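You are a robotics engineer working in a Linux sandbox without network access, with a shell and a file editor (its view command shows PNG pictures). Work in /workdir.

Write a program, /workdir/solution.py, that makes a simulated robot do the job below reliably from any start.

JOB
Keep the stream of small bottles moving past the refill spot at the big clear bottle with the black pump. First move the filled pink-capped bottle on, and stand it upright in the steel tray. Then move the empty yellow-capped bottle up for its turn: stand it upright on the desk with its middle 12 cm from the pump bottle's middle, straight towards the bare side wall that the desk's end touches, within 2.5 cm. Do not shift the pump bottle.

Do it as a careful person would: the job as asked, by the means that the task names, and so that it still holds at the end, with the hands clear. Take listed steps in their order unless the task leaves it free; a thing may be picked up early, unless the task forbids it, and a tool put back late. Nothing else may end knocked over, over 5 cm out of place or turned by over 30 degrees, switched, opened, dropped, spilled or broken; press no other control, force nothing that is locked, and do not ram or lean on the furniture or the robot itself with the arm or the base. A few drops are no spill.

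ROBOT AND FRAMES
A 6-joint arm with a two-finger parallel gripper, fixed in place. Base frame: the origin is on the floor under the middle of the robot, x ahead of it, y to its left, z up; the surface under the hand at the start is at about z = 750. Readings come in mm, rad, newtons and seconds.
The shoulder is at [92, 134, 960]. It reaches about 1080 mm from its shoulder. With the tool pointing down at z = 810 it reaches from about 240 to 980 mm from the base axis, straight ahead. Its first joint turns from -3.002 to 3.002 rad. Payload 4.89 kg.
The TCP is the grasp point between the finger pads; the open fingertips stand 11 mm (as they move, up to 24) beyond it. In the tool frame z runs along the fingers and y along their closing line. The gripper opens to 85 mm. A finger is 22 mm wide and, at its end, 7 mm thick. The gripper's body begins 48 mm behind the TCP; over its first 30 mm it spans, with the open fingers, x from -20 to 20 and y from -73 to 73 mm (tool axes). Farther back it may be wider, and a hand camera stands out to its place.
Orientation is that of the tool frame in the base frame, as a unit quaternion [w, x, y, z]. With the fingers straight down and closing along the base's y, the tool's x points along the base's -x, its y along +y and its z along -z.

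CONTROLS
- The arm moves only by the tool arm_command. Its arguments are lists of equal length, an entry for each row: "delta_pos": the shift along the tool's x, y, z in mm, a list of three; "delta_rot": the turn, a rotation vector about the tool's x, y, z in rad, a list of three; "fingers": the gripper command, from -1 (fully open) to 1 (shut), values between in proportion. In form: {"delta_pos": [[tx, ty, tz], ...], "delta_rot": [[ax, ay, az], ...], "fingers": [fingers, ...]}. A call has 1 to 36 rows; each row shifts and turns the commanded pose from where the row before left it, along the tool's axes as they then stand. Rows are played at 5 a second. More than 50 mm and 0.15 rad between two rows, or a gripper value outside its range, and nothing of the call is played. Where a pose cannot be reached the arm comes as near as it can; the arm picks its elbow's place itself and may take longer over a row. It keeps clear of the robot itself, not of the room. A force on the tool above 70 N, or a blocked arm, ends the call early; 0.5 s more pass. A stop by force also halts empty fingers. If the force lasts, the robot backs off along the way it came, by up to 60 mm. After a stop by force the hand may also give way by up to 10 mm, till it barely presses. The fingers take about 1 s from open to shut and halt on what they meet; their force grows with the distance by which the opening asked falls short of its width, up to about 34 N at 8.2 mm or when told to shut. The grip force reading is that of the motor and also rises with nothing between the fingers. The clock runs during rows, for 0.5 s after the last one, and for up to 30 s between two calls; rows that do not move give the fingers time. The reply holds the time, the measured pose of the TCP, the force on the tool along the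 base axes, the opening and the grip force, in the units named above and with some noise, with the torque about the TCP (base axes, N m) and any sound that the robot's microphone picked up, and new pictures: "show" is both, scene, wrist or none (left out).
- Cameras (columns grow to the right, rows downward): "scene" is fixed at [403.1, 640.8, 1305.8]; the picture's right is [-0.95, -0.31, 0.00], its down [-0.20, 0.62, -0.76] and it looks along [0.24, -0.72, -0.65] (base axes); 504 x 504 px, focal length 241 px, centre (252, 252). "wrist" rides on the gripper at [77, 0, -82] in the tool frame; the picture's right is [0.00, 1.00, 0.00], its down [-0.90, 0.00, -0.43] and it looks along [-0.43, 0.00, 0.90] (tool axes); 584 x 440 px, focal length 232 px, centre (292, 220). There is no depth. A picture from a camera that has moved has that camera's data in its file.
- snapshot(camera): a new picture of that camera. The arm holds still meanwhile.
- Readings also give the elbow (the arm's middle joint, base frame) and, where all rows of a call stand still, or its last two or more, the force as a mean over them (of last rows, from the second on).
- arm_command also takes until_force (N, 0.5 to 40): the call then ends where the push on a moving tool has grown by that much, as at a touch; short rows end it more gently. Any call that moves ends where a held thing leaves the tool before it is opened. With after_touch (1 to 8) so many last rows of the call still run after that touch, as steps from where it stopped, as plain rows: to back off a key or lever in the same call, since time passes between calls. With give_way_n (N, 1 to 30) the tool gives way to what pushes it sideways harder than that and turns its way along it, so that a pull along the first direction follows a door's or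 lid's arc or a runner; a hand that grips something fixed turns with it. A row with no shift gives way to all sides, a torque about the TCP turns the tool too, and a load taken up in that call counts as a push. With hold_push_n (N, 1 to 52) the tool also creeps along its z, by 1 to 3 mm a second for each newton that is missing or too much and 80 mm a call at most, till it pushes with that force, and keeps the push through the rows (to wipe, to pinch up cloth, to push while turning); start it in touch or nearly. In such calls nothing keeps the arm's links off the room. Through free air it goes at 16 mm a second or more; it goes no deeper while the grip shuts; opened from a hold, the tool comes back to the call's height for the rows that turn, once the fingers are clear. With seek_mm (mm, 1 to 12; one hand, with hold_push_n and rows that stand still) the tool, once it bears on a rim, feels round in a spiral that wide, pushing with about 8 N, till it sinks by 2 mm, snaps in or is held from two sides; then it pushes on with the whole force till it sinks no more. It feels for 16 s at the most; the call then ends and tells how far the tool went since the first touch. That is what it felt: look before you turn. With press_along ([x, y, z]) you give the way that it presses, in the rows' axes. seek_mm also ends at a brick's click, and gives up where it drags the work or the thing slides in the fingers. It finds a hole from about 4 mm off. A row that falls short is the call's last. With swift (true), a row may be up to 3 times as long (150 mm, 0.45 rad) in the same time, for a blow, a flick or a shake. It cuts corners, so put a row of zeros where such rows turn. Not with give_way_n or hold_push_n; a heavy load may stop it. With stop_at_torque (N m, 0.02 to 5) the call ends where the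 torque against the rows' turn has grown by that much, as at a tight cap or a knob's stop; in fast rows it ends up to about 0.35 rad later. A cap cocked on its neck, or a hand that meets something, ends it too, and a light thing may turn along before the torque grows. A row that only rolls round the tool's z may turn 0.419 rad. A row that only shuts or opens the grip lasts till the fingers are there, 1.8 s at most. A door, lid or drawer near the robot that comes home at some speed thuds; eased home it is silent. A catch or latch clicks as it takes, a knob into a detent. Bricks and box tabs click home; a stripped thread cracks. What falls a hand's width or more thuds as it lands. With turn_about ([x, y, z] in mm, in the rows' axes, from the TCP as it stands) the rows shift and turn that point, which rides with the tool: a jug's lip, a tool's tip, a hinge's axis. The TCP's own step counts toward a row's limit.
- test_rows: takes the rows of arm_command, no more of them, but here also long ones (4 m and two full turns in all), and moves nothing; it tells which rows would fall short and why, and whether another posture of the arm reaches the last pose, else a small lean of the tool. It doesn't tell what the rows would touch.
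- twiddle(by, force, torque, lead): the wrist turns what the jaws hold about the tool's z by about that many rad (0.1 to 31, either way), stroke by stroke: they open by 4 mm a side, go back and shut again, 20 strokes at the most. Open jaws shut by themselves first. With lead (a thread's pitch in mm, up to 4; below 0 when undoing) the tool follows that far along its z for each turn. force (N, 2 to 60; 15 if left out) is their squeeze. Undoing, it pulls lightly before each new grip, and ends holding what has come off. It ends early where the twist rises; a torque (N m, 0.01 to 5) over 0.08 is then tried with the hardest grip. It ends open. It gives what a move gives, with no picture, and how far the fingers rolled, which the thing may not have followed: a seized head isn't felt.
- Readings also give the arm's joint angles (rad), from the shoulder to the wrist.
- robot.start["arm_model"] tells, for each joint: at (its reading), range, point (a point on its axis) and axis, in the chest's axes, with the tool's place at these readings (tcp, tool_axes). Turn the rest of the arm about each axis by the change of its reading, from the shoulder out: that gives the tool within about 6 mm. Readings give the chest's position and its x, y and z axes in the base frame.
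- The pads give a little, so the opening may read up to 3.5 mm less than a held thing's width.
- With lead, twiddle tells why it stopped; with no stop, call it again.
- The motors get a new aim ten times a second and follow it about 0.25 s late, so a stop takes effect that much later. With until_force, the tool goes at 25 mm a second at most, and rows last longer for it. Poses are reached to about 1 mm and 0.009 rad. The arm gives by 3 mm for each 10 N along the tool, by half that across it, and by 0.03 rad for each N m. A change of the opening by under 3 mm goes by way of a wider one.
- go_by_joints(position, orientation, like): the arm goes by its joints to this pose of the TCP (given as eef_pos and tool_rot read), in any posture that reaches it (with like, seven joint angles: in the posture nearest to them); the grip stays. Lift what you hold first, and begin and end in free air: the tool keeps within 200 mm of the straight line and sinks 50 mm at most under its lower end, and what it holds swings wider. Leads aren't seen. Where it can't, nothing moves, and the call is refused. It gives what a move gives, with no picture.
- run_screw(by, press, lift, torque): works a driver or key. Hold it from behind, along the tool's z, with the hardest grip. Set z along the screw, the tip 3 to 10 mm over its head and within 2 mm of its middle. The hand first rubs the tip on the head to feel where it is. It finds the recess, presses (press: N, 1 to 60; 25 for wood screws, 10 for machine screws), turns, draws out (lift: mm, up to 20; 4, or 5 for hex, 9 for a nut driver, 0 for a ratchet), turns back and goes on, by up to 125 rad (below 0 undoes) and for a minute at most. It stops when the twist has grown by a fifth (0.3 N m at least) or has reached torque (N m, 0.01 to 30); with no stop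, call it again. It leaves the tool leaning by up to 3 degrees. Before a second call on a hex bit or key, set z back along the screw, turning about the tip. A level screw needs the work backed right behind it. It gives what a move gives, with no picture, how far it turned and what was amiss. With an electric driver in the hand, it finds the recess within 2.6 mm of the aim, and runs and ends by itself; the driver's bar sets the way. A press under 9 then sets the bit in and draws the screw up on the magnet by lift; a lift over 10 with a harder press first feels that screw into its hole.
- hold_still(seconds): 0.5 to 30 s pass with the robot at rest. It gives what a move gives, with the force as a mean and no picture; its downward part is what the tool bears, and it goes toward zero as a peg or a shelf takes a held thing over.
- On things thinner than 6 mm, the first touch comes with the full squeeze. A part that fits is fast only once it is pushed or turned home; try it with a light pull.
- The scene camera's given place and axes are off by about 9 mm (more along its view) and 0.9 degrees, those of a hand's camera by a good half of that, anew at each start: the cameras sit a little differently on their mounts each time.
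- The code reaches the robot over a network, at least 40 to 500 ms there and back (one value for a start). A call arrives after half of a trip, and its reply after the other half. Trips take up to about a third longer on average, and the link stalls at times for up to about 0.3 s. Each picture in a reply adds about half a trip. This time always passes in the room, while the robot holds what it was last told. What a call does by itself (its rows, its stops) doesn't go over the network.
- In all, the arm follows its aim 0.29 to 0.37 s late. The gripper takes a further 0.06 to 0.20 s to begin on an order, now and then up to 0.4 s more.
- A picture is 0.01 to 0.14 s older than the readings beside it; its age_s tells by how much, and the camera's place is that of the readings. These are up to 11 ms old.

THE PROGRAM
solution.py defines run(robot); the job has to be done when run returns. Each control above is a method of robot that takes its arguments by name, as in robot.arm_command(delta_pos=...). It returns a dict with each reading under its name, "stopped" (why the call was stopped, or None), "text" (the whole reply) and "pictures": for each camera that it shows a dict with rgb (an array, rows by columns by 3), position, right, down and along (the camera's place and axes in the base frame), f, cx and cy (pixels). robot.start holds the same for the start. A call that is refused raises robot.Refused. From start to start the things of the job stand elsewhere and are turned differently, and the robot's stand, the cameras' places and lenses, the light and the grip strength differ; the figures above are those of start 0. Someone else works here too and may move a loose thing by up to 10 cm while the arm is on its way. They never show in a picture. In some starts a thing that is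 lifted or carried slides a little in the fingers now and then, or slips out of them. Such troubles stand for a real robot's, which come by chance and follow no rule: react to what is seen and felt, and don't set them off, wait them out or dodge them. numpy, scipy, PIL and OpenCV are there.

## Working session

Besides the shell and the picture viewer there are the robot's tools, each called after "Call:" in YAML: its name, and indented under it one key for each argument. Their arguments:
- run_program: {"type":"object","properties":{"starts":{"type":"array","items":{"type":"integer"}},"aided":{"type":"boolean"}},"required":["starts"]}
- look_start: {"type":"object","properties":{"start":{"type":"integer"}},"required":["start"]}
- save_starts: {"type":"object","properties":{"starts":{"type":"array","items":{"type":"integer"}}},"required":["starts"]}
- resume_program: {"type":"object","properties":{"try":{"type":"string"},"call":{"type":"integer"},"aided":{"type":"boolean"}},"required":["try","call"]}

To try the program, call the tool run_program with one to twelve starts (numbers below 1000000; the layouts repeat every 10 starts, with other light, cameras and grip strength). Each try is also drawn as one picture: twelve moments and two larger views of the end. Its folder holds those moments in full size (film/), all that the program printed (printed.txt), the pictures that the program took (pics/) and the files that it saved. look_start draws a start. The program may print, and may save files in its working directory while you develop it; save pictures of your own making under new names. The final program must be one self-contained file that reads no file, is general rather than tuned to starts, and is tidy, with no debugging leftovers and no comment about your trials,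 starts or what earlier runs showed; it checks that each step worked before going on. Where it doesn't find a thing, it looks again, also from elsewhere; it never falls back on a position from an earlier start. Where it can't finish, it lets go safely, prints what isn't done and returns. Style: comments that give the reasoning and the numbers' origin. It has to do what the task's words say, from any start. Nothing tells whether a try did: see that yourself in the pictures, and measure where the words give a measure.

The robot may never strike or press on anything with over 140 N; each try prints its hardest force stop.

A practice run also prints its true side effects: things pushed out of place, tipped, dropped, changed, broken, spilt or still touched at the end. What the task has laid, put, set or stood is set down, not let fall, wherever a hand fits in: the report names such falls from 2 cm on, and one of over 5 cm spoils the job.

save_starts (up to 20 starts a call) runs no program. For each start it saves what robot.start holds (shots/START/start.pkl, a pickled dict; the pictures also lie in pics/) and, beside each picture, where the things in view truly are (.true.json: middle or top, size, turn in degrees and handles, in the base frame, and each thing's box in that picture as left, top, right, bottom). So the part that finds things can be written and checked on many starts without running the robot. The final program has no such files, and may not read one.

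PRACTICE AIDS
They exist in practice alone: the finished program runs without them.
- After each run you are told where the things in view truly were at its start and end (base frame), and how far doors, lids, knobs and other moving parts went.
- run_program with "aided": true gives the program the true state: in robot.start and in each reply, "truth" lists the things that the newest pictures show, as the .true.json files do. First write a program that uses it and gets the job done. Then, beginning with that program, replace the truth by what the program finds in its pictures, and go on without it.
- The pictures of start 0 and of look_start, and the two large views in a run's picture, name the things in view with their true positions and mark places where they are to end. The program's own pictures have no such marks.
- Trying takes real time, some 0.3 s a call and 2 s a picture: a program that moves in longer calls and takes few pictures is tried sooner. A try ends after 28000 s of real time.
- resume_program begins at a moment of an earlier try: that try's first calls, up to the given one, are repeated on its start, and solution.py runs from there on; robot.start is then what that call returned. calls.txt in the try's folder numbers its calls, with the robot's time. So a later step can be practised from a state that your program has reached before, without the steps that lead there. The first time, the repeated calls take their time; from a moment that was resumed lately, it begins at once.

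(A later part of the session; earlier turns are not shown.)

```bash
cd /workdir && ls && wc -l core.py solution.py && sed -n 1,340p core.py
```

```text
core.py
core_v1.py
core_v2.py
dev_calls.py
dev_col.py
dev_data.py
dev_drop.py
dev_drop_rim.py
dev_kin.py
dev_lay.py
dev_list.py
dev_lying_data.py
dev_mont.py
dev_mount.py
dev_moved.py
dev_res.py
dev_spy.py
dev_t1.py
dev_t2.py
dev_t2b.py
dev_t3.py
dev_t4.py
dev_t5.py
dev_t6.py
dev_t7.py
dev_t8.py
dev_t9.py
dev_wrap.py
mounts.pkl
obs.pkl
percep.py
pics
runs
shots
solution.py
start0
  968 core.py
 1043 solution.py
 2011 total
"""Stand the pink-capped bottle in the steel tray, then the yellow-capped one beside the pump bottle.

For each bottle the robot measures where it is and where it belongs, moves it, and measures both again.
It repeats this until the bottle is seen standing in place, which also makes up for a slip, a fall or
a thing moved by someone else. Everything is found with the wrist camera.

Lengths are in mm and angles in degrees, in the base frame. A pose is [x, y, z, heading, tilt]: the TCP,
the direction that the hand faces, and how far the fingers lean that way from straight down. The closing
line is thus always level, as it has to be to grip a bottle on a desk.
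"""
from dataclasses import dataclass
from itertools import combinations

import cv2
import numpy as np
from scipy.optimize import least_squares
from scipy.spatial.transform import Rotation

# Given by the task and the robot's description.
DESK = 750.0
GOAL_DISTANCE = 120.0
FULL_OPENING = 85.0
CAMERA_IN_TOOL = np.array([77.0, 0.0, -82.0])
ARM_ROOT = np.array([60.0, 0.0, 960.0])  # the first joint's axis, at shoulder height
REACH_LOW, REACH_HIGH = np.array([470.0, -700.0]), np.array([1130.0, 660.0])  # the desk within reach

# Sizes of the things.
TRAY_SIZE = np.array([270.0, 170.0])  # over the rim
TRAY_SLOPE = 15.0                     # the width of its sloping sides
TRAY_RIM, TRAY_FLOOR = 18.0, 3.0      # heights over the desk
PUMP_RADIUS, PUMP_HEIGHT = 45.0, 255.0  # a cylinder round the 82 x 43 bottle and its pump

FALLEN_GRIP_HEIGHT = 28.0  # as low as can be: the closing fingertips reach 25 below the TCP
TRIES = 8                  # per bottle: a fall takes up to three, so there is room for several mishaps
UP = np.array([0.0, 0.0, 1.0])


@dataclass
class Bottle:
    colour: str
    diameter: float
    height: float      # to the top of the lid
    cap_height: float  # to the middle of the cap, which is 23 wide and 26 tall
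    lift: float        # how high its foot is carried: low, so that a slip is only a short fall
    cap: np.ndarray = None  # where the cap's middle was last seen

    @property
    def name(self):
        return f"{self.colour}-capped bottle"

    @property
    def grip_height(self):
        return self.height - 43  # the palm is 48 behind the TCP: the pads are on the body, the lid is free

    @property
    def standing(self):
        return self.cap[2] > DESK + self.cap_height - 22  # fallen, even across the tray's rim, it is lower

    @property
    def opening(self):
        # A standing bottle tips at a touch, so it gets 19 a side. A fallen one may lie close to the rim.
        return self.diameter + (38 if self.standing else 16)


class Retry(Exception):
    """A step did not work out; look again and start it over."""


class GiveUp(Exception):
    """The job cannot be finished."""


# ---------------------------------------------------------------- geometry

def unit(v):
    return v / np.linalg.norm(v, axis=-1, keepdims=True)


def level(heading):
    angle = np.radians(heading)
    return np.stack([np.cos(angle), np.sin(angle), np.zeros_like(angle)], -1)


def bearing(v):
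    return np.degrees(np.arctan2(v[1], v[0]))


def apart(a, b):
    return np.linalg.norm(a[:2] - b[:2])


def tool_axes(heading, tilt):
    return Rotation.from_euler("ZY", np.stack([heading, 180.0 - tilt], -1), degrees=True).as_matrix()


def pose_at(point, heading, tilt):
    return np.r_[point, heading, tilt].astype(float)


def shifted(pose, up=0.0, back=0.0, short=0.0):
    """The pose raised, drawn back along the fingers, or moved level against its heading."""
    return pose + np.r_[up * UP - back * tool_axes(*pose[3:])[:, 2] - short * level(pose[3]), 0, 0]


def before(grip):
    """Where the way in to a grip begins: the hand is still higher than any cap, and the bottle in view."""
    return shifted(grip, up=40, back=70)


def camera_pose(pose):
    """The pose that puts the camera, instead of the TCP, at this pose's point."""
    return pose - np.r_[tool_axes(*pose[3:]) @ CAMERA_IN_TOOL, 0, 0]


def steps(route, stride):
    """Poses along a route, at most `stride` mm and 7.5 degrees apart (a row may turn 8.6)."""
    poses = []
    for a, b in zip(route, route[1:]):
        count = max(np.linalg.norm(b[:3] - a[:3]) / stride, np.linalg.norm(b[3:] - a[3:]) / 7.5, 1)
        poses.extend(np.linspace(a, b, int(np.ceil(count)) + 1)[1:])
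    return np.array(poses)


def grid(low, high, z, step):
    x, y = np.meshgrid(np.arange(low[0], high[0], step), np.arange(low[1], high[1], step), indexing="ij")
    return np.dstack([x, y, np.full(x.shape, z)])


def grid_around(point, reach, z, step):
    return grid(point - reach, point + reach, z, step)


# ---------------------------------------------------------------- seeing

class View:
    """A wrist picture, read at points in space.

    `mount` is the camera's unknown shift and turn on the hand. All views share that one array, so each
    of them gains from a later calibration.
    """

    def __init__(self, picture, opening, mount):
        self.mount = mount
        self.given_place = np.array(picture["position"], float)
        self.given_axes = np.column_stack([picture[k] for k in ("right", "down", "along")])
        self.f = picture["f"]
        self.centre = np.array([picture["cx"], picture["cy"]]) - 0.5

        rgb = cv2.GaussianBlur(picture["rgb"].astype(np.float32) / 255, (0, 0), 0.7)
        red, green, blue = cv2.split(rgb)
        _, redness, yellowness = cv2.split(cv2.cvtColor(rgb, cv2.COLOR_RGB2Lab))
        # Layers are only ever compared between neighbouring spots, which cancels light and colour cast.
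        layers = {
            "pink": redness - 0.2 * yellowness,  # both less what the orange-brown wood has of them
            "yellow": yellowness - 0.5 * redness,
            "dark": -np.log(rgb.max(axis=2) + 0.05),
            "white": np.log(rgb.min(axis=2) + 0.05),
            "wood": (red + green - 2 * blue) / (red + green + 2 * blue + 0.08),  # wood over 0.2, steel 0
        }
        # The fingers fill the picture from row 252 on: open, but for a gap between them; shut, but for
        # a wedge on either side.
        rows, columns = np.indices(red.shape)
        aside = np.abs(columns - picture["cx"])
        between = (aside < 50) & (rows < 330)
        beside = (aside > 75) & (rows < np.maximum(300, 210 + 0.65 * aside))
        free = (rows < 252) | (between if opening > 60 else beside)
        self.layers = {k: np.where(free, v, np.nan).astype(np.float32) for k, v in layers.items()}

    def camera(self, mount=None):
        mount = self.mount if mount is None else mount
        return (self.given_place + self.given_axes @ mount[:3],
                self.given_axes @ Rotation.from_rotvec(mount[3:]).as_matrix())

    def project(self, points, mount=None):
        place, axes = self.camera(mount)
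        local = (points - place) @ axes
        return self.centre + self.f * local[..., :2] / np.maximum(local[..., 2:], 1.0)

    def ray(self, pixel):
        place, axes = self.camera()
        return place, unit(axes @ np.r_[(pixel - self.centre) / self.f, 1.0])

    def sample(self, layer, points):
        """The layer's values at a 2-D array of points; NaN where the picture does not show them."""
        return cv2.remap(self.layers[layer], self.project(points).astype(np.float32), None,
                         cv2.INTER_LINEAR, borderMode=cv2.BORDER_CONSTANT, borderValue=np.nan)

    def across(self, points):
        """The level and the rising direction at right angles to the line of sight."""
        sight = unit(points - self.camera()[0])
        side = unit(np.cross(sight, UP))
        return side, np.cross(side, sight)


def mean_seen(values, least=1):
    """Mean over views, of those that show the spot; fewer than `least` of them weaken it."""
    values = np.array(values)
    return np.nansum(values, axis=0) / np.maximum(np.isfinite(values).sum(axis=0), least)


def peak(points, score):
    index = np.unravel_index(score.argmax(), score.shape)
    return points[index], score[index]


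def find_cap(view, colour, points, least=12.0):
    """The pixel of the cap's middle, searched for on a grid of points, or None.

    A cap is a 23 mm spot of its colour with less of it all round, which wood grain, curtain and
    reflections are not. It stands out by 20 to 40 Lab units, they by under 10.
    """
    side, rise = view.across(points)

    def ring(width, height, count):
        return np.array([view.sample(colour, points + width * np.cos(a) * side + height * np.sin(a) * rise)
                         for a in np.arange(count) * 2 * np.pi / count])

    inner, outer = ring(6, 7, 6), np.sort(ring(18, 23, 12), axis=0)
    contrast = (inner.mean(axis=0) + inner.min(axis=0)) / 2 - outer[-3:].mean(axis=0)
    point, score = peak(points, np.nan_to_num(contrast))
    if score < least:
        return None

    # The middle of its outline, in a patch seen square on at 0.5 mm a pixel. Closing fills highlights,
    # and opening by 10 mm takes off the lid's hinge.
    side, rise = view.across(point)
    a, b = np.meshgrid(*[np.arange(-26, 26.1, 0.5)] * 2)
    points = point + a[..., None] * side + b[..., None] * rise
    patch, radius = view.sample(colour, points), np.hypot(a / 19, b / 23)
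    own = np.nanmedian(patch[radius < 0.4])
    around = np.nanpercentile(patch[(radius > 0.95) & (radius < 1.15)], 75)
    outline = ((patch > around + 0.4 * (own - around)) & (radius < 1.1)).astype(np.uint8)
    outline = cv2.morphologyEx(outline, cv2.MORPH_CLOSE, np.ones((5, 5), np.uint8))
    outline = cv2.morphologyEx(outline, cv2.MORPH_OPEN, cv2.getStructuringElement(cv2.MORPH_ELLIPSE, (21, 21)))
    return view.project(points[outline > 0].mean(axis=0)) if outline.any() else None


def triangulate(sightings):
    """The point nearest to the rays of (view, pixel) pairs, and the widest miss."""
    rays = [view.ray(pixel) for view, pixel in sightings]
    across = [np.eye(3) - np.outer(direction, direction) for _, direction in rays]
    point = np.linalg.solve(sum(across), sum(m @ place for m, (place, _) in zip(across, rays)))
    return point, max(np.linalg.norm(np.cross(point - place, direction)) for place, direction in rays)


class Calibration:
    """Learns the camera's mount from standing caps, each seen from several sides at its known height."""

    SPREAD = np.array([4.0, 4.0, 6.0, 0.007, 0.007, 0.007])  # the mount's stated error, mm and rad
    PIXEL_ERROR = 0.6   # of a cap's middle
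    HEIGHT_ERROR = 2.0  # the bottle may stand on the tray's floor

    def __init__(self):
        self.mount = np.zeros(6)
        self.caps = []

    def add(self, sightings, guess, z):
        """Takes in one more cap and returns its place."""
        self.caps.append((sightings, np.r_[guess[:2], z]))

        def misfit(unknowns):
            mount, places = unknowns[:6], unknowns[6:].reshape(-1, 3)
            errors = [mount / self.SPREAD]
            for place, (seen, start) in zip(places, self.caps):
                errors.append([(place[2] - start[2]) / self.HEIGHT_ERROR])
                errors.extend((view.project(place, mount) - pixel) / self.PIXEL_ERROR for view, pixel in seen)
            return np.concatenate(errors)

        first = np.concatenate([self.mount] + [start for _, start in self.caps])
        solved = least_squares(misfit, first, loss="soft_l1", x_scale="jac").x
        self.mount[:] = solved[:6]
        return solved[-3:]


def find_body(views, bottle):
    """The heading from foot to cap of a fallen bottle: the one that puts an edge along both its sides."""
    headings = np.arange(-180, 180, 2.0)
    axis = level(headings)[:, None]
    spine = bottle.cap - np.linspace(22, bottle.cap_height - 5, 24)[:, None] * axis  # shoulder to foot

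    def fit(view, shift):
        out = unit(np.cross(axis, spine - view.camera()[0]))

        def edge(side):
            inner, outer = (view.sample("white", spine + (shift + side * (bottle.diameter / 2 + d)) * out)
                            for d in (-2.5, 2.5))
            # Clipped, a single highlight cannot pass for a whole side.
            return np.abs(np.nan_to_num(np.clip(inner - outer, -0.4, 0.4)).mean(axis=1))

        return np.sqrt(edge(-1) * edge(1))

    shifts = range(-3, 4)  # the cap's place is good to about 3 mm
    return headings[sum(np.max([fit(view, shift) for shift in shifts], axis=0) for view in views).argmax()]


def upright_contrast(view, layer, feet, side, inside, outside):
    """How well an upright, symmetric pattern fits at each foot point.

    `inside` and `outside` list (distance along `side`, height) spots where the layer is to be high and
    low. The worse half of each counts, so a part of the pattern alone does not pass.
    """
    def worse_half(spots, sign):
        spots = {(mirror * s, h) for s, h in spots for mirror in (-1, 1)}
        values = np.sort([sign * view.sample(layer, feet + s * side + h * UP) for s, h in spots], axis=0)
        return np.where(np.isnan(values[-1]), np.nan, values[:(len(spots) + 1) // 2].mean(axis=0))

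    return worse_half(inside, 1) + worse_half(outside, -1)


def find_pump(views, feet):
    """The pump bottle's foot point and a score, from the black pump on its axis.

    The pump's collar is 29 wide and 190 to 215 over the desk, with a thin stem over it and the head at
    247. The white label below it, from 55 to 130, trebles the score: dark folds in the curtain have none.
    The bottle scores from 0.4 (far and blurred) to 4, anything else under 0.1.
    """
    def contrast(layer, inside, outside):
        return mean_seen([upright_contrast(v, layer, feet, v.across(feet)[0], inside, outside) for v in views], 2)

    pump = contrast("dark", [(9, 196), (9, 210), (0, 203), (0, 220), (0, 231), (5, 247)],
                    [(21, 197), (21, 211), (15, 231), (0, 264), (0, 180)])
    # Spread out, the label's score does not pull the peak towards the bottle's front.
    label = cv2.dilate(contrast("white", [(4, 80), (4, 110)], [(14, 160), (14, 25)]), np.ones((15, 15), np.uint8))
    return peak(feet, cv2.GaussianBlur(pump * (1 + 2 * np.clip(label / 0.3, 0, 1)), (0, 0), 1))


def label_contrast(view, foot, facing):
    """How well the label's lower end shows on a pump bottle near this foot point: about 1 if it is there.

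    The label is 76 wide, begins 55 over the desk, and is 21 before the bottle's axis.
    """
    feet = grid_around(foot + 21 * level(facing), 9, DESK, 3)
    paper, beside = [(29, 65), (15, 65), (0, 65)], [(49, 65), (25, 45), (12, 45)]
    return np.nan_to_num(upright_contrast(view, "white", feet, level(facing + 90), paper, beside)).max()


def find_tray(views, low, high, yaws, step):
    """The tray's middle, its yaw and a score (0 to 1): the rectangle with wood outside and none inside.

    What the steel mirrors changes from view to view, but it is never the wood's colour. Glare on the
```

```bash
cd /workdir && sed -n 340,680p core.py
```

```text
    What the steel mirrors changes from view to view, but it is never the wood's colour. Glare on the
    desk isn't either, but that moves with the view and has no four straight sides.
    """
    pad = int(176 / step)  # half the tray's diagonal, and a 16 mm band along its sides
    points = grid(low - pad * step, high + pad * step, DESK + TRAY_RIM, step)
    maps = np.array([np.clip(view.sample("wood", points) / 0.2, 0, 1) for view in views])
    wood, seen = np.nansum(maps, axis=0), np.isfinite(maps).sum(axis=0).astype(np.float32)
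    offsets = grid([-pad * step] * 2, [(pad + 0.5) * step] * 2, 0.0, step)
    inner = np.s_[pad:-pad, pad:-pad]

    def share_of_wood(band):
        kernel = (band / band.sum()).astype(np.float32)
        cover = cv2.filter2D(seen, -1, kernel)[inner]
        return cv2.filter2D(wood, -1, kernel)[inner] / np.where(cover > 0.25, cover, np.nan)

    fits = []
    for yaw in yaws:
        local = offsets @ level(yaw), offsets @ level(yaw + 90)
        sides = []
        for axis in (0, 1):
            straight = np.abs(local[1 - axis]) < TRAY_SIZE[1 - axis] / 2 - 20  # the corners are round
            for sign in (-1, 1):
                beyond = sign * local[axis] - TRAY_SIZE[axis] / 2
                sides.append(share_of_wood(straight & (np.abs(beyond - 8) <= 8))
                             - share_of_wood(straight & (np.abs(beyond + 8) <= 8)))
        # Averaging roots favours four fair sides over one strong edge; two sides alone give 0.25 at most.
        middle, score = peak(points[inner], np.sqrt(np.maximum(np.nan_to_num(sides), 0)).mean(axis=0) ** 2)
        fits.append((middle, yaw, score))
    return max(fits, key=lambda fit: fit[2])


def find_wall(views):
    """The direction to the side wall, its distance from the base and a score (0 to 1).

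    It is the long straight line on the robot's right where the wood ends and the blue-grey wall begins.
    """
    outward, along = np.meshgrid(np.arange(250, 900, 2.0), np.arange(-230, 231, 8.0), indexing="ij")
    middle = np.r_[(REACH_LOW[0] + REACH_HIGH[0]) / 2 + 50, 0, DESK]  # a little back from the desk's edge
    fits = []
    for heading in np.arange(-120, -60, 0.5):
        normal = level(heading)
        points = middle + outward[..., None] * normal + along[..., None] * level(heading + 90)
        wood = np.array([view.sample("wood", points) for view in views])
        drop = mean_seen(np.clip(wood[:, :-4] - wood[:, 4:], -0.2, 0.2) / 0.2).mean(axis=1)
        point, score = peak(points[2:-2, 0], drop)
        fits.append((normal, normal @ point, score))
    return max(fits, key=lambda fit: fit[2])


# ---------------------------------------------------------------- keeping clear

def arm_balls(poses, opening):
    """Balls that cover hand and arm at each pose: middles, radii, and by how much each pose is out of reach.

    The hand's sizes are those of the robot's description, the links' those of robot.start["arm_model"].
    """
    finger = opening / 2 + 4
    hand = [(0, sign * y, z, r) for sign in (-1, 1)
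            for y, z, r in ((finger, 8, 11), (finger + 2, -14, 12), (finger + 10, -36, 14), (54, -62, 20))]
    hand += [(0, 0, -88, 40), (0, 0, -135, 42), (0, 0, -190, 45), (0, 0, -242, 60),
             (*CAMERA_IN_TOOL, 22), (52, 0, -108, 20)]
    hand = np.array(hand, float)
    axes = tool_axes(poses[:, 3], poses[:, 4])
    middles = poses[:, None, :3] + hand[:, :3] @ axes.transpose(0, 2, 1)

    # The last two joints' axes meet 242 behind the TCP and 134 left of the plane that the arm swings in.
    wrist = poses[:, :3] - 242 * axes[:, :, 2]
    x, y, _ = (wrist - ARM_ROOT).T
    swing = np.degrees(np.arctan2(y, x) - np.arcsin(134 / np.maximum(np.hypot(x, y), 134)))
    left = level(swing + 90)
    wrist_link = wrist - 100 * unit(np.cross(axes[:, :, 2], left))
    forearm_end = wrist_link - 127 * left
    # Upper arm and forearm add up to 817; folded closer than 200 the hand gets in the arm's way.
    # The last joint stops at 175 degrees either way.
    span = np.linalg.norm(forearm_end - ARM_ROOT, axis=1)
    excess = np.max([span - 808, 200 - span, np.abs(poses[:, 3] - swing) - 171], axis=0).clip(0)
    middles = np.concatenate([middles, wrist_link[:, None], forearm_end[:, None]], axis=1)
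    return middles, np.r_[hand[:, 3], 55, 62], excess


class Room:
    """What is known to stand about, and what it costs to come near it."""

    MARGIN = 35.0  # well over the error of any place
    BLOCKED = 1e5

    def __init__(self, bottles):
        self.bottles = bottles
        self.wall_normal = self.wall_distance = None
        self.pump = self.label_facing = None
        self.tray = self.tray_yaw = None

    def in_tray(self, points):
        """How far inside the tray's outline points are (negative: outside)."""
        local = (points - self.tray) @ np.column_stack([level(self.tray_yaw), level(self.tray_yaw + 90)])
        return (TRAY_SIZE / 2 - np.abs(local)).min(axis=-1)

    def over(self, place, height):
        """The point at a height over the desk, or over the tray's floor, at a place."""
        return np.r_[place[:2], DESK + (TRAY_FLOOR if self.in_tray(place[:3]) > 0 else 0) + height]

    def distance_to_things(self, points, ignore=None):
        # Upright cylinders (middle, radius, top). A fallen bottle may point anywhere from its cap.
        posts = [(b.cap, b.diameter / 2, DESK + b.height) if b.standing else (b.cap, b.height, DESK + b.diameter)
                 for b in self.bottles if b.cap is not None and b is not ignore]
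        if self.pump is not None:
            posts.append((self.pump, PUMP_RADIUS, DESK + PUMP_HEIGHT))
        distance = np.full(points.shape[:-1], np.inf)
        for middle, radius, top in posts:
            beside = np.linalg.norm(points[..., :2] - middle[:2], axis=-1) - radius
            above = points[..., 2] - top
            distance = np.minimum(distance, np.where(above > 0, np.hypot(beside.clip(0), above), beside))
        if self.wall_normal is not None:
            distance = np.minimum(distance, self.wall_distance - points @ self.wall_normal)
        return distance

    def cost(self, route, opening=FULL_OPENING, ignore=None, held=False):
        """The squared depth by which the arm enters the margin round things; BLOCKED or more if it can't pass.

        `ignore` is the bottle being worked on, and `held` says that it hangs from the hand.
        """
        poses = steps(route, 25) if len(route) > 1 else np.array(route)
        middles, radii, excess = arm_balls(poses, opening)
        gap = self.distance_to_things(middles, ignore) - radii
        ground = np.full(gap.shape, DESK)
        if self.tray is not None:
            inside = self.in_tray(middles)
            ground += np.where(inside > TRAY_SLOPE + radii, TRAY_FLOOR, np.where(inside > -radii, TRAY_RIM, 0))
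        # Heights are known better than places, so half the margin will do over desk and tray.
        gap = np.minimum(gap, 2 * (middles[..., 2] - radii - ground))
        if held:
            foot = poses[:, None, :3] - (ignore.grip_height - ignore.diameter / 2) * UP
            gap = np.hstack([gap, self.distance_to_things(foot, ignore) - ignore.diameter / 2])
        costs = ((self.MARGIN - gap).clip(0) ** 2).sum(axis=1)
        fault = (-gap.min(axis=1)).clip(0) + excess
        costs += np.where(fault > 0, self.BLOCKED * (1 + fault), 0)
        return costs.max() + costs.mean()

    def hidden(self, target, camera):
        """Whether the pump bottle stands between the camera and another thing."""
        if self.pump is None or apart(target, self.pump) < PUMP_RADIUS:
            return False
        return any(apart(p, self.pump) < PUMP_RADIUS + 15 and p[2] < DESK + PUMP_HEIGHT
                   for p in np.linspace(target, camera, 12))


def best(options):
    """The cheapest of (cost, plan) pairs."""
    return min(options, key=lambda option: option[0])


def cheapest(options, what):
    """The plan of the cheapest pair, provided that it can be carried out."""
    cost, plan = best(options)
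    if cost >= Room.BLOCKED:
        raise Retry(f"no clear way to {what}")
    return plan


# ---------------------------------------------------------------- moving

class Arm:
    def __init__(self, robot, mount):
        self.robot, self.mount = robot, mount
        self.reply = robot.start
        self.heading = 0.0  # as last commanded: the reading cannot tell +190 from -170
        self.fingers = -1.0

    @property
    def axes(self):
        w, x, y, z = self.reply["tool_rot"]
        return Rotation.from_quat([x, y, z, w]).as_matrix()

    @property
    def pose(self):
        axes = self.axes
        heading = self.heading + (bearing(axes[:, 1]) - 90 - self.heading + 180) % 360 - 180
        tilt = np.degrees(np.arctan2(axes[:, 2] @ level(heading), -axes[2, 2]))
        return pose_at(self.reply["eef_pos"], heading, tilt)

    @property
    def width(self):
        return self.reply["width"]

    def move(self, route, stride=40, **options):
        """Follows the route at `stride` mm a row. Returns False if the robot stopped or fell short."""
        poses = steps([self.pose] + list(route), stride)
        for first in range(0, len(poses), 35):  # a call takes 36 rows; the last one lets the arm settle
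            part = poses[first:first + 35]
            place, axes = self.pose[:3], self.axes
            shifts, turns = [], []
            for pose in part:
                new_axes = tool_axes(*pose[3:])
                shifts.append((axes.T @ (pose[:3] - place)).tolist())
                turns.append(Rotation.from_matrix(axes.T @ new_axes).as_rotvec().tolist())
                place, axes = pose[:3], new_axes
            self.reply = self.robot.arm_command(
                delta_pos=shifts + [[0, 0, 0]], delta_rot=turns + [[0, 0, 0]],
                fingers=[self.fingers] * (len(part) + 1), **options)
            # Wherever the hand stopped, it is within half a turn of the heading half way.
            self.heading = part[len(part) // 2, 3]
            self.heading = self.pose[3]
            if self.reply["stopped"] or np.linalg.norm(self.pose[:3] - place) > 15:
                return False
        return True

    def open_to(self, opening):
        self.fingers = float(1 - 2 * min(opening, FULL_OPENING) / FULL_OPENING)
        self.reply = self.robot.arm_command(delta_pos=[[0, 0, 0]], delta_rot=[[0, 0, 0]], fingers=[self.fingers])

    def look(self):
        return View(self.robot.snapshot(camera="wrist")["pictures"]["wrist"], self.width, self.mount)


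# ---------------------------------------------------------------- the job

class Job:
    # Camera poses for overviews: high over the desk's front, where all that is within reach, up to the
    # pump's head, lies clear of the fingers. The second set looks from nearer, the third at the near corners.
    OVERVIEWS = np.array([
        [(400, 300, 1220, -20, 44), (370, 0, 1220, 0, 42), (400, -220, 1220, -10, 40)],
        [(540, -220, 1180, 15, 44), (520, 60, 1170, -15, 46), (540, 330, 1180, -5, 44)],
        [(470, 200, 1180, 20, 15), (450, -150, 1180, -35, 15), (620, -100, 1250, -10, 25)],
    ], float)

    def __init__(self, robot):
        # Either bottle may slide down in the fingers by 20 or so, and the pink one has to clear the rim too.
        self.pink = Bottle("pink", diameter=28, height=90, cap_height=76, lift=38)
        self.yellow = Bottle("yellow", diameter=35, height=103, cap_height=89, lift=25)
        self.room = Room([self.pink, self.yellow])
        self.calibration = Calibration()
        self.arm = Arm(robot, self.calibration.mount)
        self.surveyed = False
        self.held = None
        self.undone = {self.pink.name, self.yellow.name}

    # ------------------------------------------------------------ getting about and looking

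    def travel(self, goal):
        """Takes the empty hand to a pose: straight, or round or over what is in the way."""
        start = self.arm.pose
        routes = [[goal]]
        for z in (max(start[2], goal[2]), DESK + 200, DESK + PUMP_HEIGHT + 80):  # level, over caps, over all
            high = [shifted(pose, up=max(z - pose[2], 0)) for pose in (start, goal)]
            drawn_in = (high[0] + high[1]) / 2 * [0.8, 0.8, 1, 1, 1]
            routes += [high + [goal], [drawn_in, goal], [shifted(start, back=80), high[1], goal]]
        # A detour has to buy clearance. If the hand starts too near a thing, this takes the best way out.
        _, route = best((self.room.cost([start] + r) + 40 * len(steps([start] + r, 40)), r) for r in routes)
        if not self.arm.move(route):
            raise Retry("the arm was stopped on its way")

    def look_from(self, pose):
        self.travel(pose)
        return self.arm.look()

    def look_twice(self, target, stands, spread):
        """Two views of a point, from headings `spread` apart and with room for the arm.

        `stands` lists (distance, slant of the line of sight from the vertical), the best first. The camera
        looks 25 further out than the fingers; tilting them 18 less than that line keeps the point off them.
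        """
        def options(turn):
            heading = bearing(target) + turn
            for rank, (distance, slant) in enumerate(stands):
                place = target - distance * tool_axes(heading, slant)[:, 2]
                pose = camera_pose(pose_at(place, heading, slant - 18))
                drawback = 100 * rank + 2000 * self.room.hidden(target, place) + 0.05 * turn ** 2
                yield self.room.cost([pose]) + drawback, pose

        at = {turn: best(options(turn)) for turn in range(-100, 101, 10)}
        poses = cheapest([(at[t][0] + at[t + spread][0], [at[t][1], at[t + spread][1]])
                          for t in at if t + spread in at], "look closely")
        poses.sort(key=lambda pose: np.linalg.norm(pose - self.arm.pose))
        return [self.look_from(pose) for pose in poses]

    def fix_cap(self, bottle, views, points):
        """Places the cap from the views. Returns how many of them agree on that place."""
        sightings = [(view, find_cap(view, bottle.colour, points)) for view in reversed(views)]  # newest first
        sightings = [(view, pixel) for view, pixel in sightings if pixel is not None]
        for count in range(len(sightings), 1, -1):
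            for some in combinations(sightings, count):
                point, miss = triangulate(some)
                # 12 mm is what the mount's error can make; more means that it was moved between the views.
                if miss < 12 and DESK - 10 < point[2] < DESK + bottle.cap_height + 22:
                    bottle.cap = point
                    if bottle.standing:
                        bottle.cap = self.calibration.add(some, point, DESK + bottle.cap_height)
                    return count
        if not sightings:
            return 0
        # The newest view alone still tells where to look next.
        view, pixel = sightings[0]
        place, direction = view.ray(pixel)
        bottle.cap = place + direction * (DESK + bottle.cap_height - place[2]) / direction[2]
        return 1

    def survey(self, *wanted, first=0):
        """Finds the wanted bottles, the tray, the pump bottle and the wall afresh, from ever other places.

        Each least score is about half of what the thing gives in a poor, blurred picture.
        """
        room = self.room
        missing = {"side wall", "pump bottle", "tray"} | {bottle.name for bottle in wanted}
        views = []
        for overview in np.roll(self.OVERVIEWS, -first, axis=0):
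            new = [self.look_from(camera_pose(pose)) for pose in overview]
            views += new
            for bottle in room.bottles:
                if self.fix_cap(bottle, new, grid(REACH_LOW, REACH_HIGH, DESK + bottle.cap_height, 5)):
                    missing.discard(bottle.name)
            normal, distance, score = find_wall(views)
            if score > 0.3:
                room.wall_normal, room.wall_distance = normal, distance
                missing.discard("side wall")
            pump, score = find_pump(new, grid(REACH_LOW, REACH_HIGH, DESK, 4))
            if score > 0.2:
                room.pump = pump
                missing.discard("pump bottle")
            tray, yaw, score = find_tray(views, REACH_LOW, REACH_HIGH, range(-90, 90, 6), 8)
            if score > 0.2:
                room.tray, room.tray_yaw = tray, yaw
                missing.discard("tray")
            if not missing:
                self.surveyed = True
                return
        raise GiveUp("could not find the " + " or the ".join(sorted(missing)))

    def locate(self, bottle):
        """Measures the bottle's place from close by, but not so close as to shade it. Returns the views."""
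        for attempt in range(6):
            if bottle.cap is None or attempt in (2, 4):
                self.survey(bottle, first=attempt // 2)
            stands = [(230, 25), (260, 36), (340, 30), (380, 40)][2 * (attempt % 2):]  # every other time wider
            views = self.look_twice(bottle.cap, stands, spread=80)
            # The search covers a move by someone else (100) and the roll after a fall.
            if self.fix_cap(bottle, views, grid_around(bottle.cap, 200, DESK + 65, 2.5)) > 1:
                return views
        raise GiveUp(f"could not make out where the {bottle.name} is")

    def update_tray(self, views):
        """Fits the tray again, as far off as someone may have moved it. Returns False if it does not show."""
```

```bash
cd /workdir && sed -n 680,970p core.py; cat dev_spy.py dev_wrap.py
```

```text
        """Fits the tray again, as far off as someone may have moved it. Returns False if it does not show."""
        room = self.room
        yaws = room.tray_yaw + np.arange(-30, 31, 3)
        tray, yaw, score = find_tray(views, room.tray - 130, room.tray + 130, yaws, 4)
        if score > 0.15:
            room.tray, room.tray_yaw = tray, yaw
        return score > 0.15

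    def measure_tray(self):
        """Returns the pink bottle's spot: the tray's middle."""
        for attempt in range(3):
            if attempt:
                self.survey(first=attempt - 1)
            if self.update_tray(self.look_twice(self.room.tray, [(400, 35), (450, 45)], spread=40)):
                return self.room.tray
        raise GiveUp("lost sight of the tray")

    def measure_pump(self):
        """Returns the yellow bottle's spot, between pump bottle and wall."""
        room = self.room
        for attempt in range(3):
            if attempt:
                self.survey(first=attempt - 1)
            # Seen nearly level, the black pump stands against the curtain or wall, not the dark wood.
            views = self.look_twice(room.pump + 225 * UP, [(300, 68), (360, 64)], spread=50)
            pump, score = find_pump(views, grid_around(room.pump, 150, DESK, 2))
            if score > 0.6:
                room.pump = pump
                # The label is all that the camera can see of this bottle while the hand carries another.
                score, facing = max((sum(label_contrast(view, pump, facing) for view in views), facing)
                                    for facing in range(110, 251, 4))
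                room.label_facing = facing if score > 0.5 else None
                return pump + GOAL_DISTANCE * room.wall_normal
        raise GiveUp("lost sight of the pump bottle")

    # ------------------------------------------------------------ choosing grips

    def grips(self, bottle, point, heading, turns, tilt, turn_cost):
        """(cost, pose) of the hand at a point, way in included, for several turns from a heading."""
        for turn in turns:
            pose = pose_at(point, heading + turn, tilt)
            yield self.room.cost([before(pose), pose], bottle.opening, bottle) + turn_cost * turn ** 2, pose

    def upright_grip(self, bottle, place, tilt):
        """The best (cost, pose) for a bottle standing at a place: facing away from the robot if there is room."""
        point = self.room.over(place, bottle.grip_height)
        return best(self.grips(bottle, point, bearing(point), range(-80, 81, 5), tilt, turn_cost=0.1))

    def fallen_grip(self, bottle, point, headings, tilt):
        """The best (cost, pose) across a fallen bottle. Up to 9 degrees askew, the pads turn it into line."""
        return best(grip for heading in headings for whole_turn in (-360, 0, 360)
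                    for grip in self.grips(bottle, point, heading + whole_turn, (-9, 0, 9), tilt, turn_cost=5))

    def take_standing(self, bottle, spot, check):
        """Picks the bottle up. Returns the pose at which to put it on the spot.

        Both poses share a tilt, so the bottle stays upright. About 40 degrees gives the reach that the far
        part of the desk needs, and keeps the hand's body back from wall and pump bottle.
        """
        options = []
        for tilt in (40, 33, 48):
            (pick_cost, pick), (put_cost, put) = (self.upright_grip(bottle, p, tilt) for p in (bottle.cap, spot))
            options.append((pick_cost + put_cost + 100 * abs(tilt - 40), (pick, put)))
        pick, put = cheapest(options, "move it")
        self.pick_up(bottle, pick, check)
        self.carry(bottle, [shifted(pick, up=bottle.lift)])
        return put

    def take_fallen(self, bottle, views, spot, check):
        """Picks a fallen bottle up and turns it upright. Returns the pose at which to put it on the spot.

        Gripped from the cap's side at a tilt of -42, a quarter turn stands it up at a tilt of 48, the most
        at which the camera stays well off the desk.
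        """
        room = self.room
        to_cap = find_body(views, bottle)
        point = room.over(bottle.cap - (bottle.cap_height - bottle.grip_height) * level(to_cap), FALLEN_GRIP_HEIGHT)
        cost, pick = self.fallen_grip(bottle, point, [to_cap], -42)
        if cost >= Room.BLOCKED:
            self.lay_anew(bottle, point, to_cap, spot, check)
            raise Retry("had to be turned before it can be stood up")

        # The hand rises as the foot swings down. Half way it points straight down, and then reaches less
        # far, so it may come nearer meanwhile.
        lifted = shifted(pick, up=30)
        high = room.over(point, bottle.grip_height + bottle.lift)
        ends = [(turn, pose_at(high * [nearer, nearer, 1], bearing(point) + turn, 48))
                for nearer in (1, min(1, 800 / np.hypot(*point[:2]))) for turn in range(-80, 81, 20)]
        upright = cheapest([(room.cost([lifted, end], bottle.diameter, bottle, held=True) + 0.1 * turn ** 2, end)
                            for turn, end in ends], "stand it up")
        put = cheapest([self.upright_grip(bottle, spot, 48)], "move it")
        self.pick_up(bottle, pick, check)
        self.carry(bottle, [lifted, upright])
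        # The bottle's axis, which lay under the TCP, now stands that far ahead of it.
        return shifted(put, short=FALLEN_GRIP_HEIGHT - bottle.diameter / 2)

    def lay_anew(self, bottle, point, to_cap, spot, check):
        """Turns a fallen bottle from above, where it lies or on its spot, so that its cap's side is free."""
        room = self.room
        # Across the tray's rim, or right beside it, the fingertips have to stop just over it.
        for z in (point[2], DESK + TRAY_RIM + FALLEN_GRIP_HEIGHT - 3):
            grip = self.fallen_grip(bottle, np.r_[point[:2], z], [to_cap, to_cap + 180], 0)
            if grip[0] < Room.BLOCKED:
                break
        pick = cheapest([grip], "reach it where it lies")

        options = []
        for place in (point, room.over(spot, FALLEN_GRIP_HEIGHT)):
            for heading in bearing(place) + np.arange(-180, 181, 20):
                route = [shifted(pick, up=30), pose_at([*place[:2], pick[2] + 30], heading, 0)]
                later, _ = self.fallen_grip(bottle, place, [to_cap + heading - pick[3]], -42)
                options.append((later + room.cost(route, ignore=bottle) + apart(place, point), route))
        route = cheapest(options, "turn it")
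        self.pick_up(bottle, pick, check)
        self.carry(bottle, route)
        self.set_down(bottle, FALLEN_GRIP_HEIGHT)

    # ------------------------------------------------------------ handling

    def cap_stayed(self, bottle):
        """A last look before gripping. The hand shades the cap's side, so it is fainter and seems higher."""
        view = self.arm.look()
        pixel = find_cap(view, bottle.colour, grid_around(bottle.cap, 40, bottle.cap[2], 2), least=6)
        if pixel is None:
            return False
        mm_per_pixel = np.linalg.norm(bottle.cap - view.camera()[0]) / view.f
        sideways, upward = np.abs(pixel - view.project(bottle.cap)) * mm_per_pixel
        return sideways < 5 and upward < 10

    def holds(self, bottle):
        return -4.5 < self.arm.width - bottle.diameter < 2.5  # the pads give by up to 3.5

    def pick_up(self, bottle, pose, check):
        arm = self.arm
        self.travel(before(pose))
        if check and not self.cap_stayed(bottle):
            raise Retry("it is not where it was")
        arm.open_to(bottle.opening)
        if not arm.move([shifted(pose, back=45), pose], stride=20):
            self.let_go(bottle)
            raise Retry("the hand met something on its way in")
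        arm.open_to(0)
        if not self.holds(bottle):
            self.let_go(bottle)
            raise Retry("the fingers did not close on its body")
        self.held = bottle

    def carry(self, bottle, route):
        """Moves the held bottle, gently. If it slips, leaves it on the desk there to be picked up anew."""
        arm = self.arm
        if arm.move(route, stride=20) and self.holds(bottle):
            return
        if arm.width > 10:  # still held, if only by its neck or cap
            self.set_down(bottle)
            raise Retry("it slid in the fingers, or was stopped on its way")
        # Rise over its height before opening: it may be standing right beside the fingers.
        self.held, bottle.cap = None, self.room.over(arm.pose, bottle.cap_height)
        arm.move([shifted(arm.pose, up=90)], stride=20)
        raise Retry("it slipped out of the fingers")

    def carry_to(self, bottle, goal):
        """Carries the bottle level to a pose, round what is in the way, or as a last resort over it."""
        start = self.arm.pose
        routes = [(0, [goal]), (Room.BLOCKED / 5, [shifted(start, up=100), shifted(goal, up=100), goal])]
        # Detours keep as far from the desk's front edge as the ends do, so a slip never ends on the floor.
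        inward = np.cross(UP, self.room.wall_normal)
        sideways = level(bearing(goal - start) + 90)
        for offset in (-200, -130, -70, 70, 130, 200):
            middle = (start + goal) / 2 + np.r_[offset * sideways, 0, 0]
            if middle[:3] @ inward > min(start[:3] @ inward, goal[:3] @ inward):
                routes.append((3 * abs(offset), [middle, goal]))
        cost, route = best((extra + self.room.cost([start] + r, bottle.diameter, bottle, held=True), r)
                           for extra, r in routes)
        if cost >= Room.BLOCKED:
            self.set_down(bottle)
            raise Retry("no clear way to carry it")
        self.carry(bottle, route)

    def set_down(self, bottle, grip_height=None):
        """Lowers the bottle until it bears on what is under it, wherever it has slid to, and lets go."""
        arm = self.arm
        expected = self.room.over(arm.pose, grip_height or bottle.grip_height)[2]
        for _ in range(4):
            start = arm.pose
            # 3 N is clear of the reading's noise, and too little to push the bottle through the pads.
            arm.move([shifted(start, up=expected - 12 - start[2])], stride=4, until_force=3)
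            # A touch well over the expected height counts only if a second try gets no lower.
            if arm.pose[2] < expected + 4 or start[2] - arm.pose[2] < 2:
                break
        bottle.cap = self.room.over(arm.pose, bottle.cap_height)
        self.let_go(bottle)

    def let_go(self, bottle):
        # Opened only part of the way and drawn back along the fingers, the hand stays slim.
        arm = self.arm
        arm.open_to(max(bottle.diameter + 22, arm.width))
        self.held = None
        arm.move([shifted(arm.pose, back=90)], stride=20)

    # ------------------------------------------------------------ the two steps

    def pink_is_placed(self, _spot):
        return self.room.in_tray(self.pink.cap) > TRAY_SLOPE + self.pink.diameter  # well on the flat floor

    def yellow_is_placed(self, spot):
        return apart(self.yellow.cap, spot) < 12  # half of what is allowed

    def bring_pink(self, put):
        """Stops where the whole tray is in view, to check that it is still there, and follows it if not."""
        over = shifted(put, up=self.pink.lift - TRAY_FLOOR)
        self.carry_to(self.pink, shifted(over, short=110))
        self.update_tray([self.arm.look()])
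        if self.room.in_tray(over[:3]) < 60:  # the fingers need that much room from the rim
            over[:2] = self.room.tray[:2]
        self.carry_to(self.pink, over)

    def bring_yellow(self, put):
        """Stops short of the spot to check that the pump bottle has not been moved into the way."""
        room = self.room
        over = shifted(put, up=self.yellow.lift)
        along_wall = bearing(room.wall_normal) + 90
        # Turned 10 degrees to the wall, the camera sees the label beside the fingers.
        self.carry_to(self.yellow, pose_at(over[:3] - 120 * level(along_wall), along_wall - 10, over[4]))
        if room.label_facing is not None and label_contrast(self.arm.look(), room.pump, room.label_facing) < 0.2:
            self.set_down(self.yellow)
            raise Retry("the pump bottle is not where it was")
        self.carry_to(self.yellow, over)

    def place(self, bottle, measure_spot, is_placed, bring):
        """Works on a bottle until it is seen standing at its spot."""
        last_seen = None
        for tries_left in range(TRIES, -1, -1):
            try:
                self.arm.open_to(FULL_OPENING)
                if not self.surveyed:
                    self.survey(bottle)
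                spot = measure_spot()
                views = self.locate(bottle)
                if bottle.standing and is_placed(spot):
                    self.undone.discard(bottle.name)
                    return
                self.undone.add(bottle.name)
                if not tries_left:
                    break
                # Seen at the same place twice running, it needs no last look, which shade may have spoilt.
                check = last_seen is None or apart(last_seen, bottle.cap) > 4
                last_seen = bottle.cap
                bring(self.take_standing(bottle, spot, check) if bottle.standing
                      else self.take_fallen(bottle, views, spot, check))
                self.set_down(bottle)
            except Retry as reason:
                print(f"{bottle.name}: {reason}")
        raise GiveUp(f"the {bottle.name} is not seen in place after {TRIES} tries")

    def place_both(self):
        self.place(self.pink, self.measure_tray, self.pink_is_placed, self.bring_pink)
        self.place(self.yellow, self.measure_pump, self.yellow_is_placed, self.bring_yellow)

    def all_stayed(self):
        """A last overview, which also takes the hand well clear. Its places are good to about 12 mm."""
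        def places():
            return np.array([self.pink.cap, self.yellow.cap, self.room.tray, self.room.pump])

        earlier = places()
        self.survey(self.pink, self.yellow)
        return np.linalg.norm(places() - earlier, axis=1).max() < 18

    def leave(self):
        """Puts down what is held, and takes the hand clear of everything."""
        if self.held:
            self.set_down(self.held)
        self.travel(camera_pose(self.OVERVIEWS[0, 1]))


def run(robot):
    job = Job(robot)
    try:
        job.place_both()
        if not job.all_stayed():
            job.place_both()
            job.leave()
        print("Both bottles stand in their places.")
    except (GiveUp, Retry, robot.Refused) as reason:
        print(f"Stopped: {reason}.")
        print("Not done:", ", ".join(f"placing the {name}" for name in sorted(job.undone)) or "the last check")
        try:
            job.leave()
        except (Retry, robot.Refused) as reason:
            print(f"The hand could not be taken clear: {reason}.")


# ---- practice only: log what the steps found
def _spy(owner, name, show):
    f = getattr(owner, name) if owner else globals()[name]
    def g(*a, **k):
        r = f(*a, **k); print(name, show(r, *a)); return r
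    setattr(owner, name, g) if owner else globals().__setitem__(name, g)
_spy(None, 'find_pump', lambda r, *a: (r[0], round(float(r[1]), 2)))
_spy(None, 'find_tray', lambda r, *a: (r[0], int(r[1]), round(float(r[2]), 2)))
_spy(None, 'find_wall', lambda r, *a: (round(float(bearing(r[0])), 1), round(float(r[2]), 2)))
_spy(None, 'find_body', lambda r, *a: r)
_spy(Job, 'fix_cap', lambda r, s, b, *a: (b.colour, r, b.cap))
_spy(Job, 'cap_stayed', lambda r, *a: r)
_spy(Job, 'all_stayed', lambda r, *a: r)
_spy(Job, 'pick_up', lambda r, s, b, p, c: (p, s.arm.width))


# ---- development logging
import builtins as _b, pickle as _p, traceback as _tb
np.set_printoptions(precision=1, suppress=True, linewidth=200)
_run = run
_txt = []
_now = [0]
def print(*a):
    s = ' '.join(str(x) for x in a)
    _txt.append('[%d] %s' % (_now[0], s))
    if s.startswith(('pink-', 'yellow-', 'Stop', 'Not', 'The hand', 'DEV')): _b.print(s[:200])
class _Proxy:
    def __init__(s, r): s.r = r; s.start = r.start; s.Refused = r.Refused; s.log = []
    def __getattr__(s, k):
        f = getattr(s.r, k)
        def g(**kw):
            rep = f(**kw); _now[0] += 1
            s.log.append(dict(call=k, kw=kw, rep={a: b for a, b in rep.items()}))
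            return rep
        return g
def run(robot):
    px = _Proxy(robot)
    try: _run(px)
    except Exception: _b.print(_tb.format_exc()[-900:])
    finally:
        _p.dump(px.log, open('calls.pkl', 'wb')); open('dev.txt', 'w').write('\n'.join(_txt) + '\n')
```

```bash
cd /workdir && cat core.py dev_spy.py dev_wrap.py > solution.py && python -c "import ast;ast.parse(open('solution.py').read())" && cat dev_res.py && ls runs | tail -5
```

```text
import sys,glob,re
for d in sorted(glob.glob('runs/'+sys.argv[1]+'_*')):
    t=open(d+'/dev.txt').read().split('\n')
    print('==',d); print('\n'.join(l[:170] for l in t if re.search(sys.argv[2],l)))
010_start59
011_start51
011_start54
011_start63
011_start66
```

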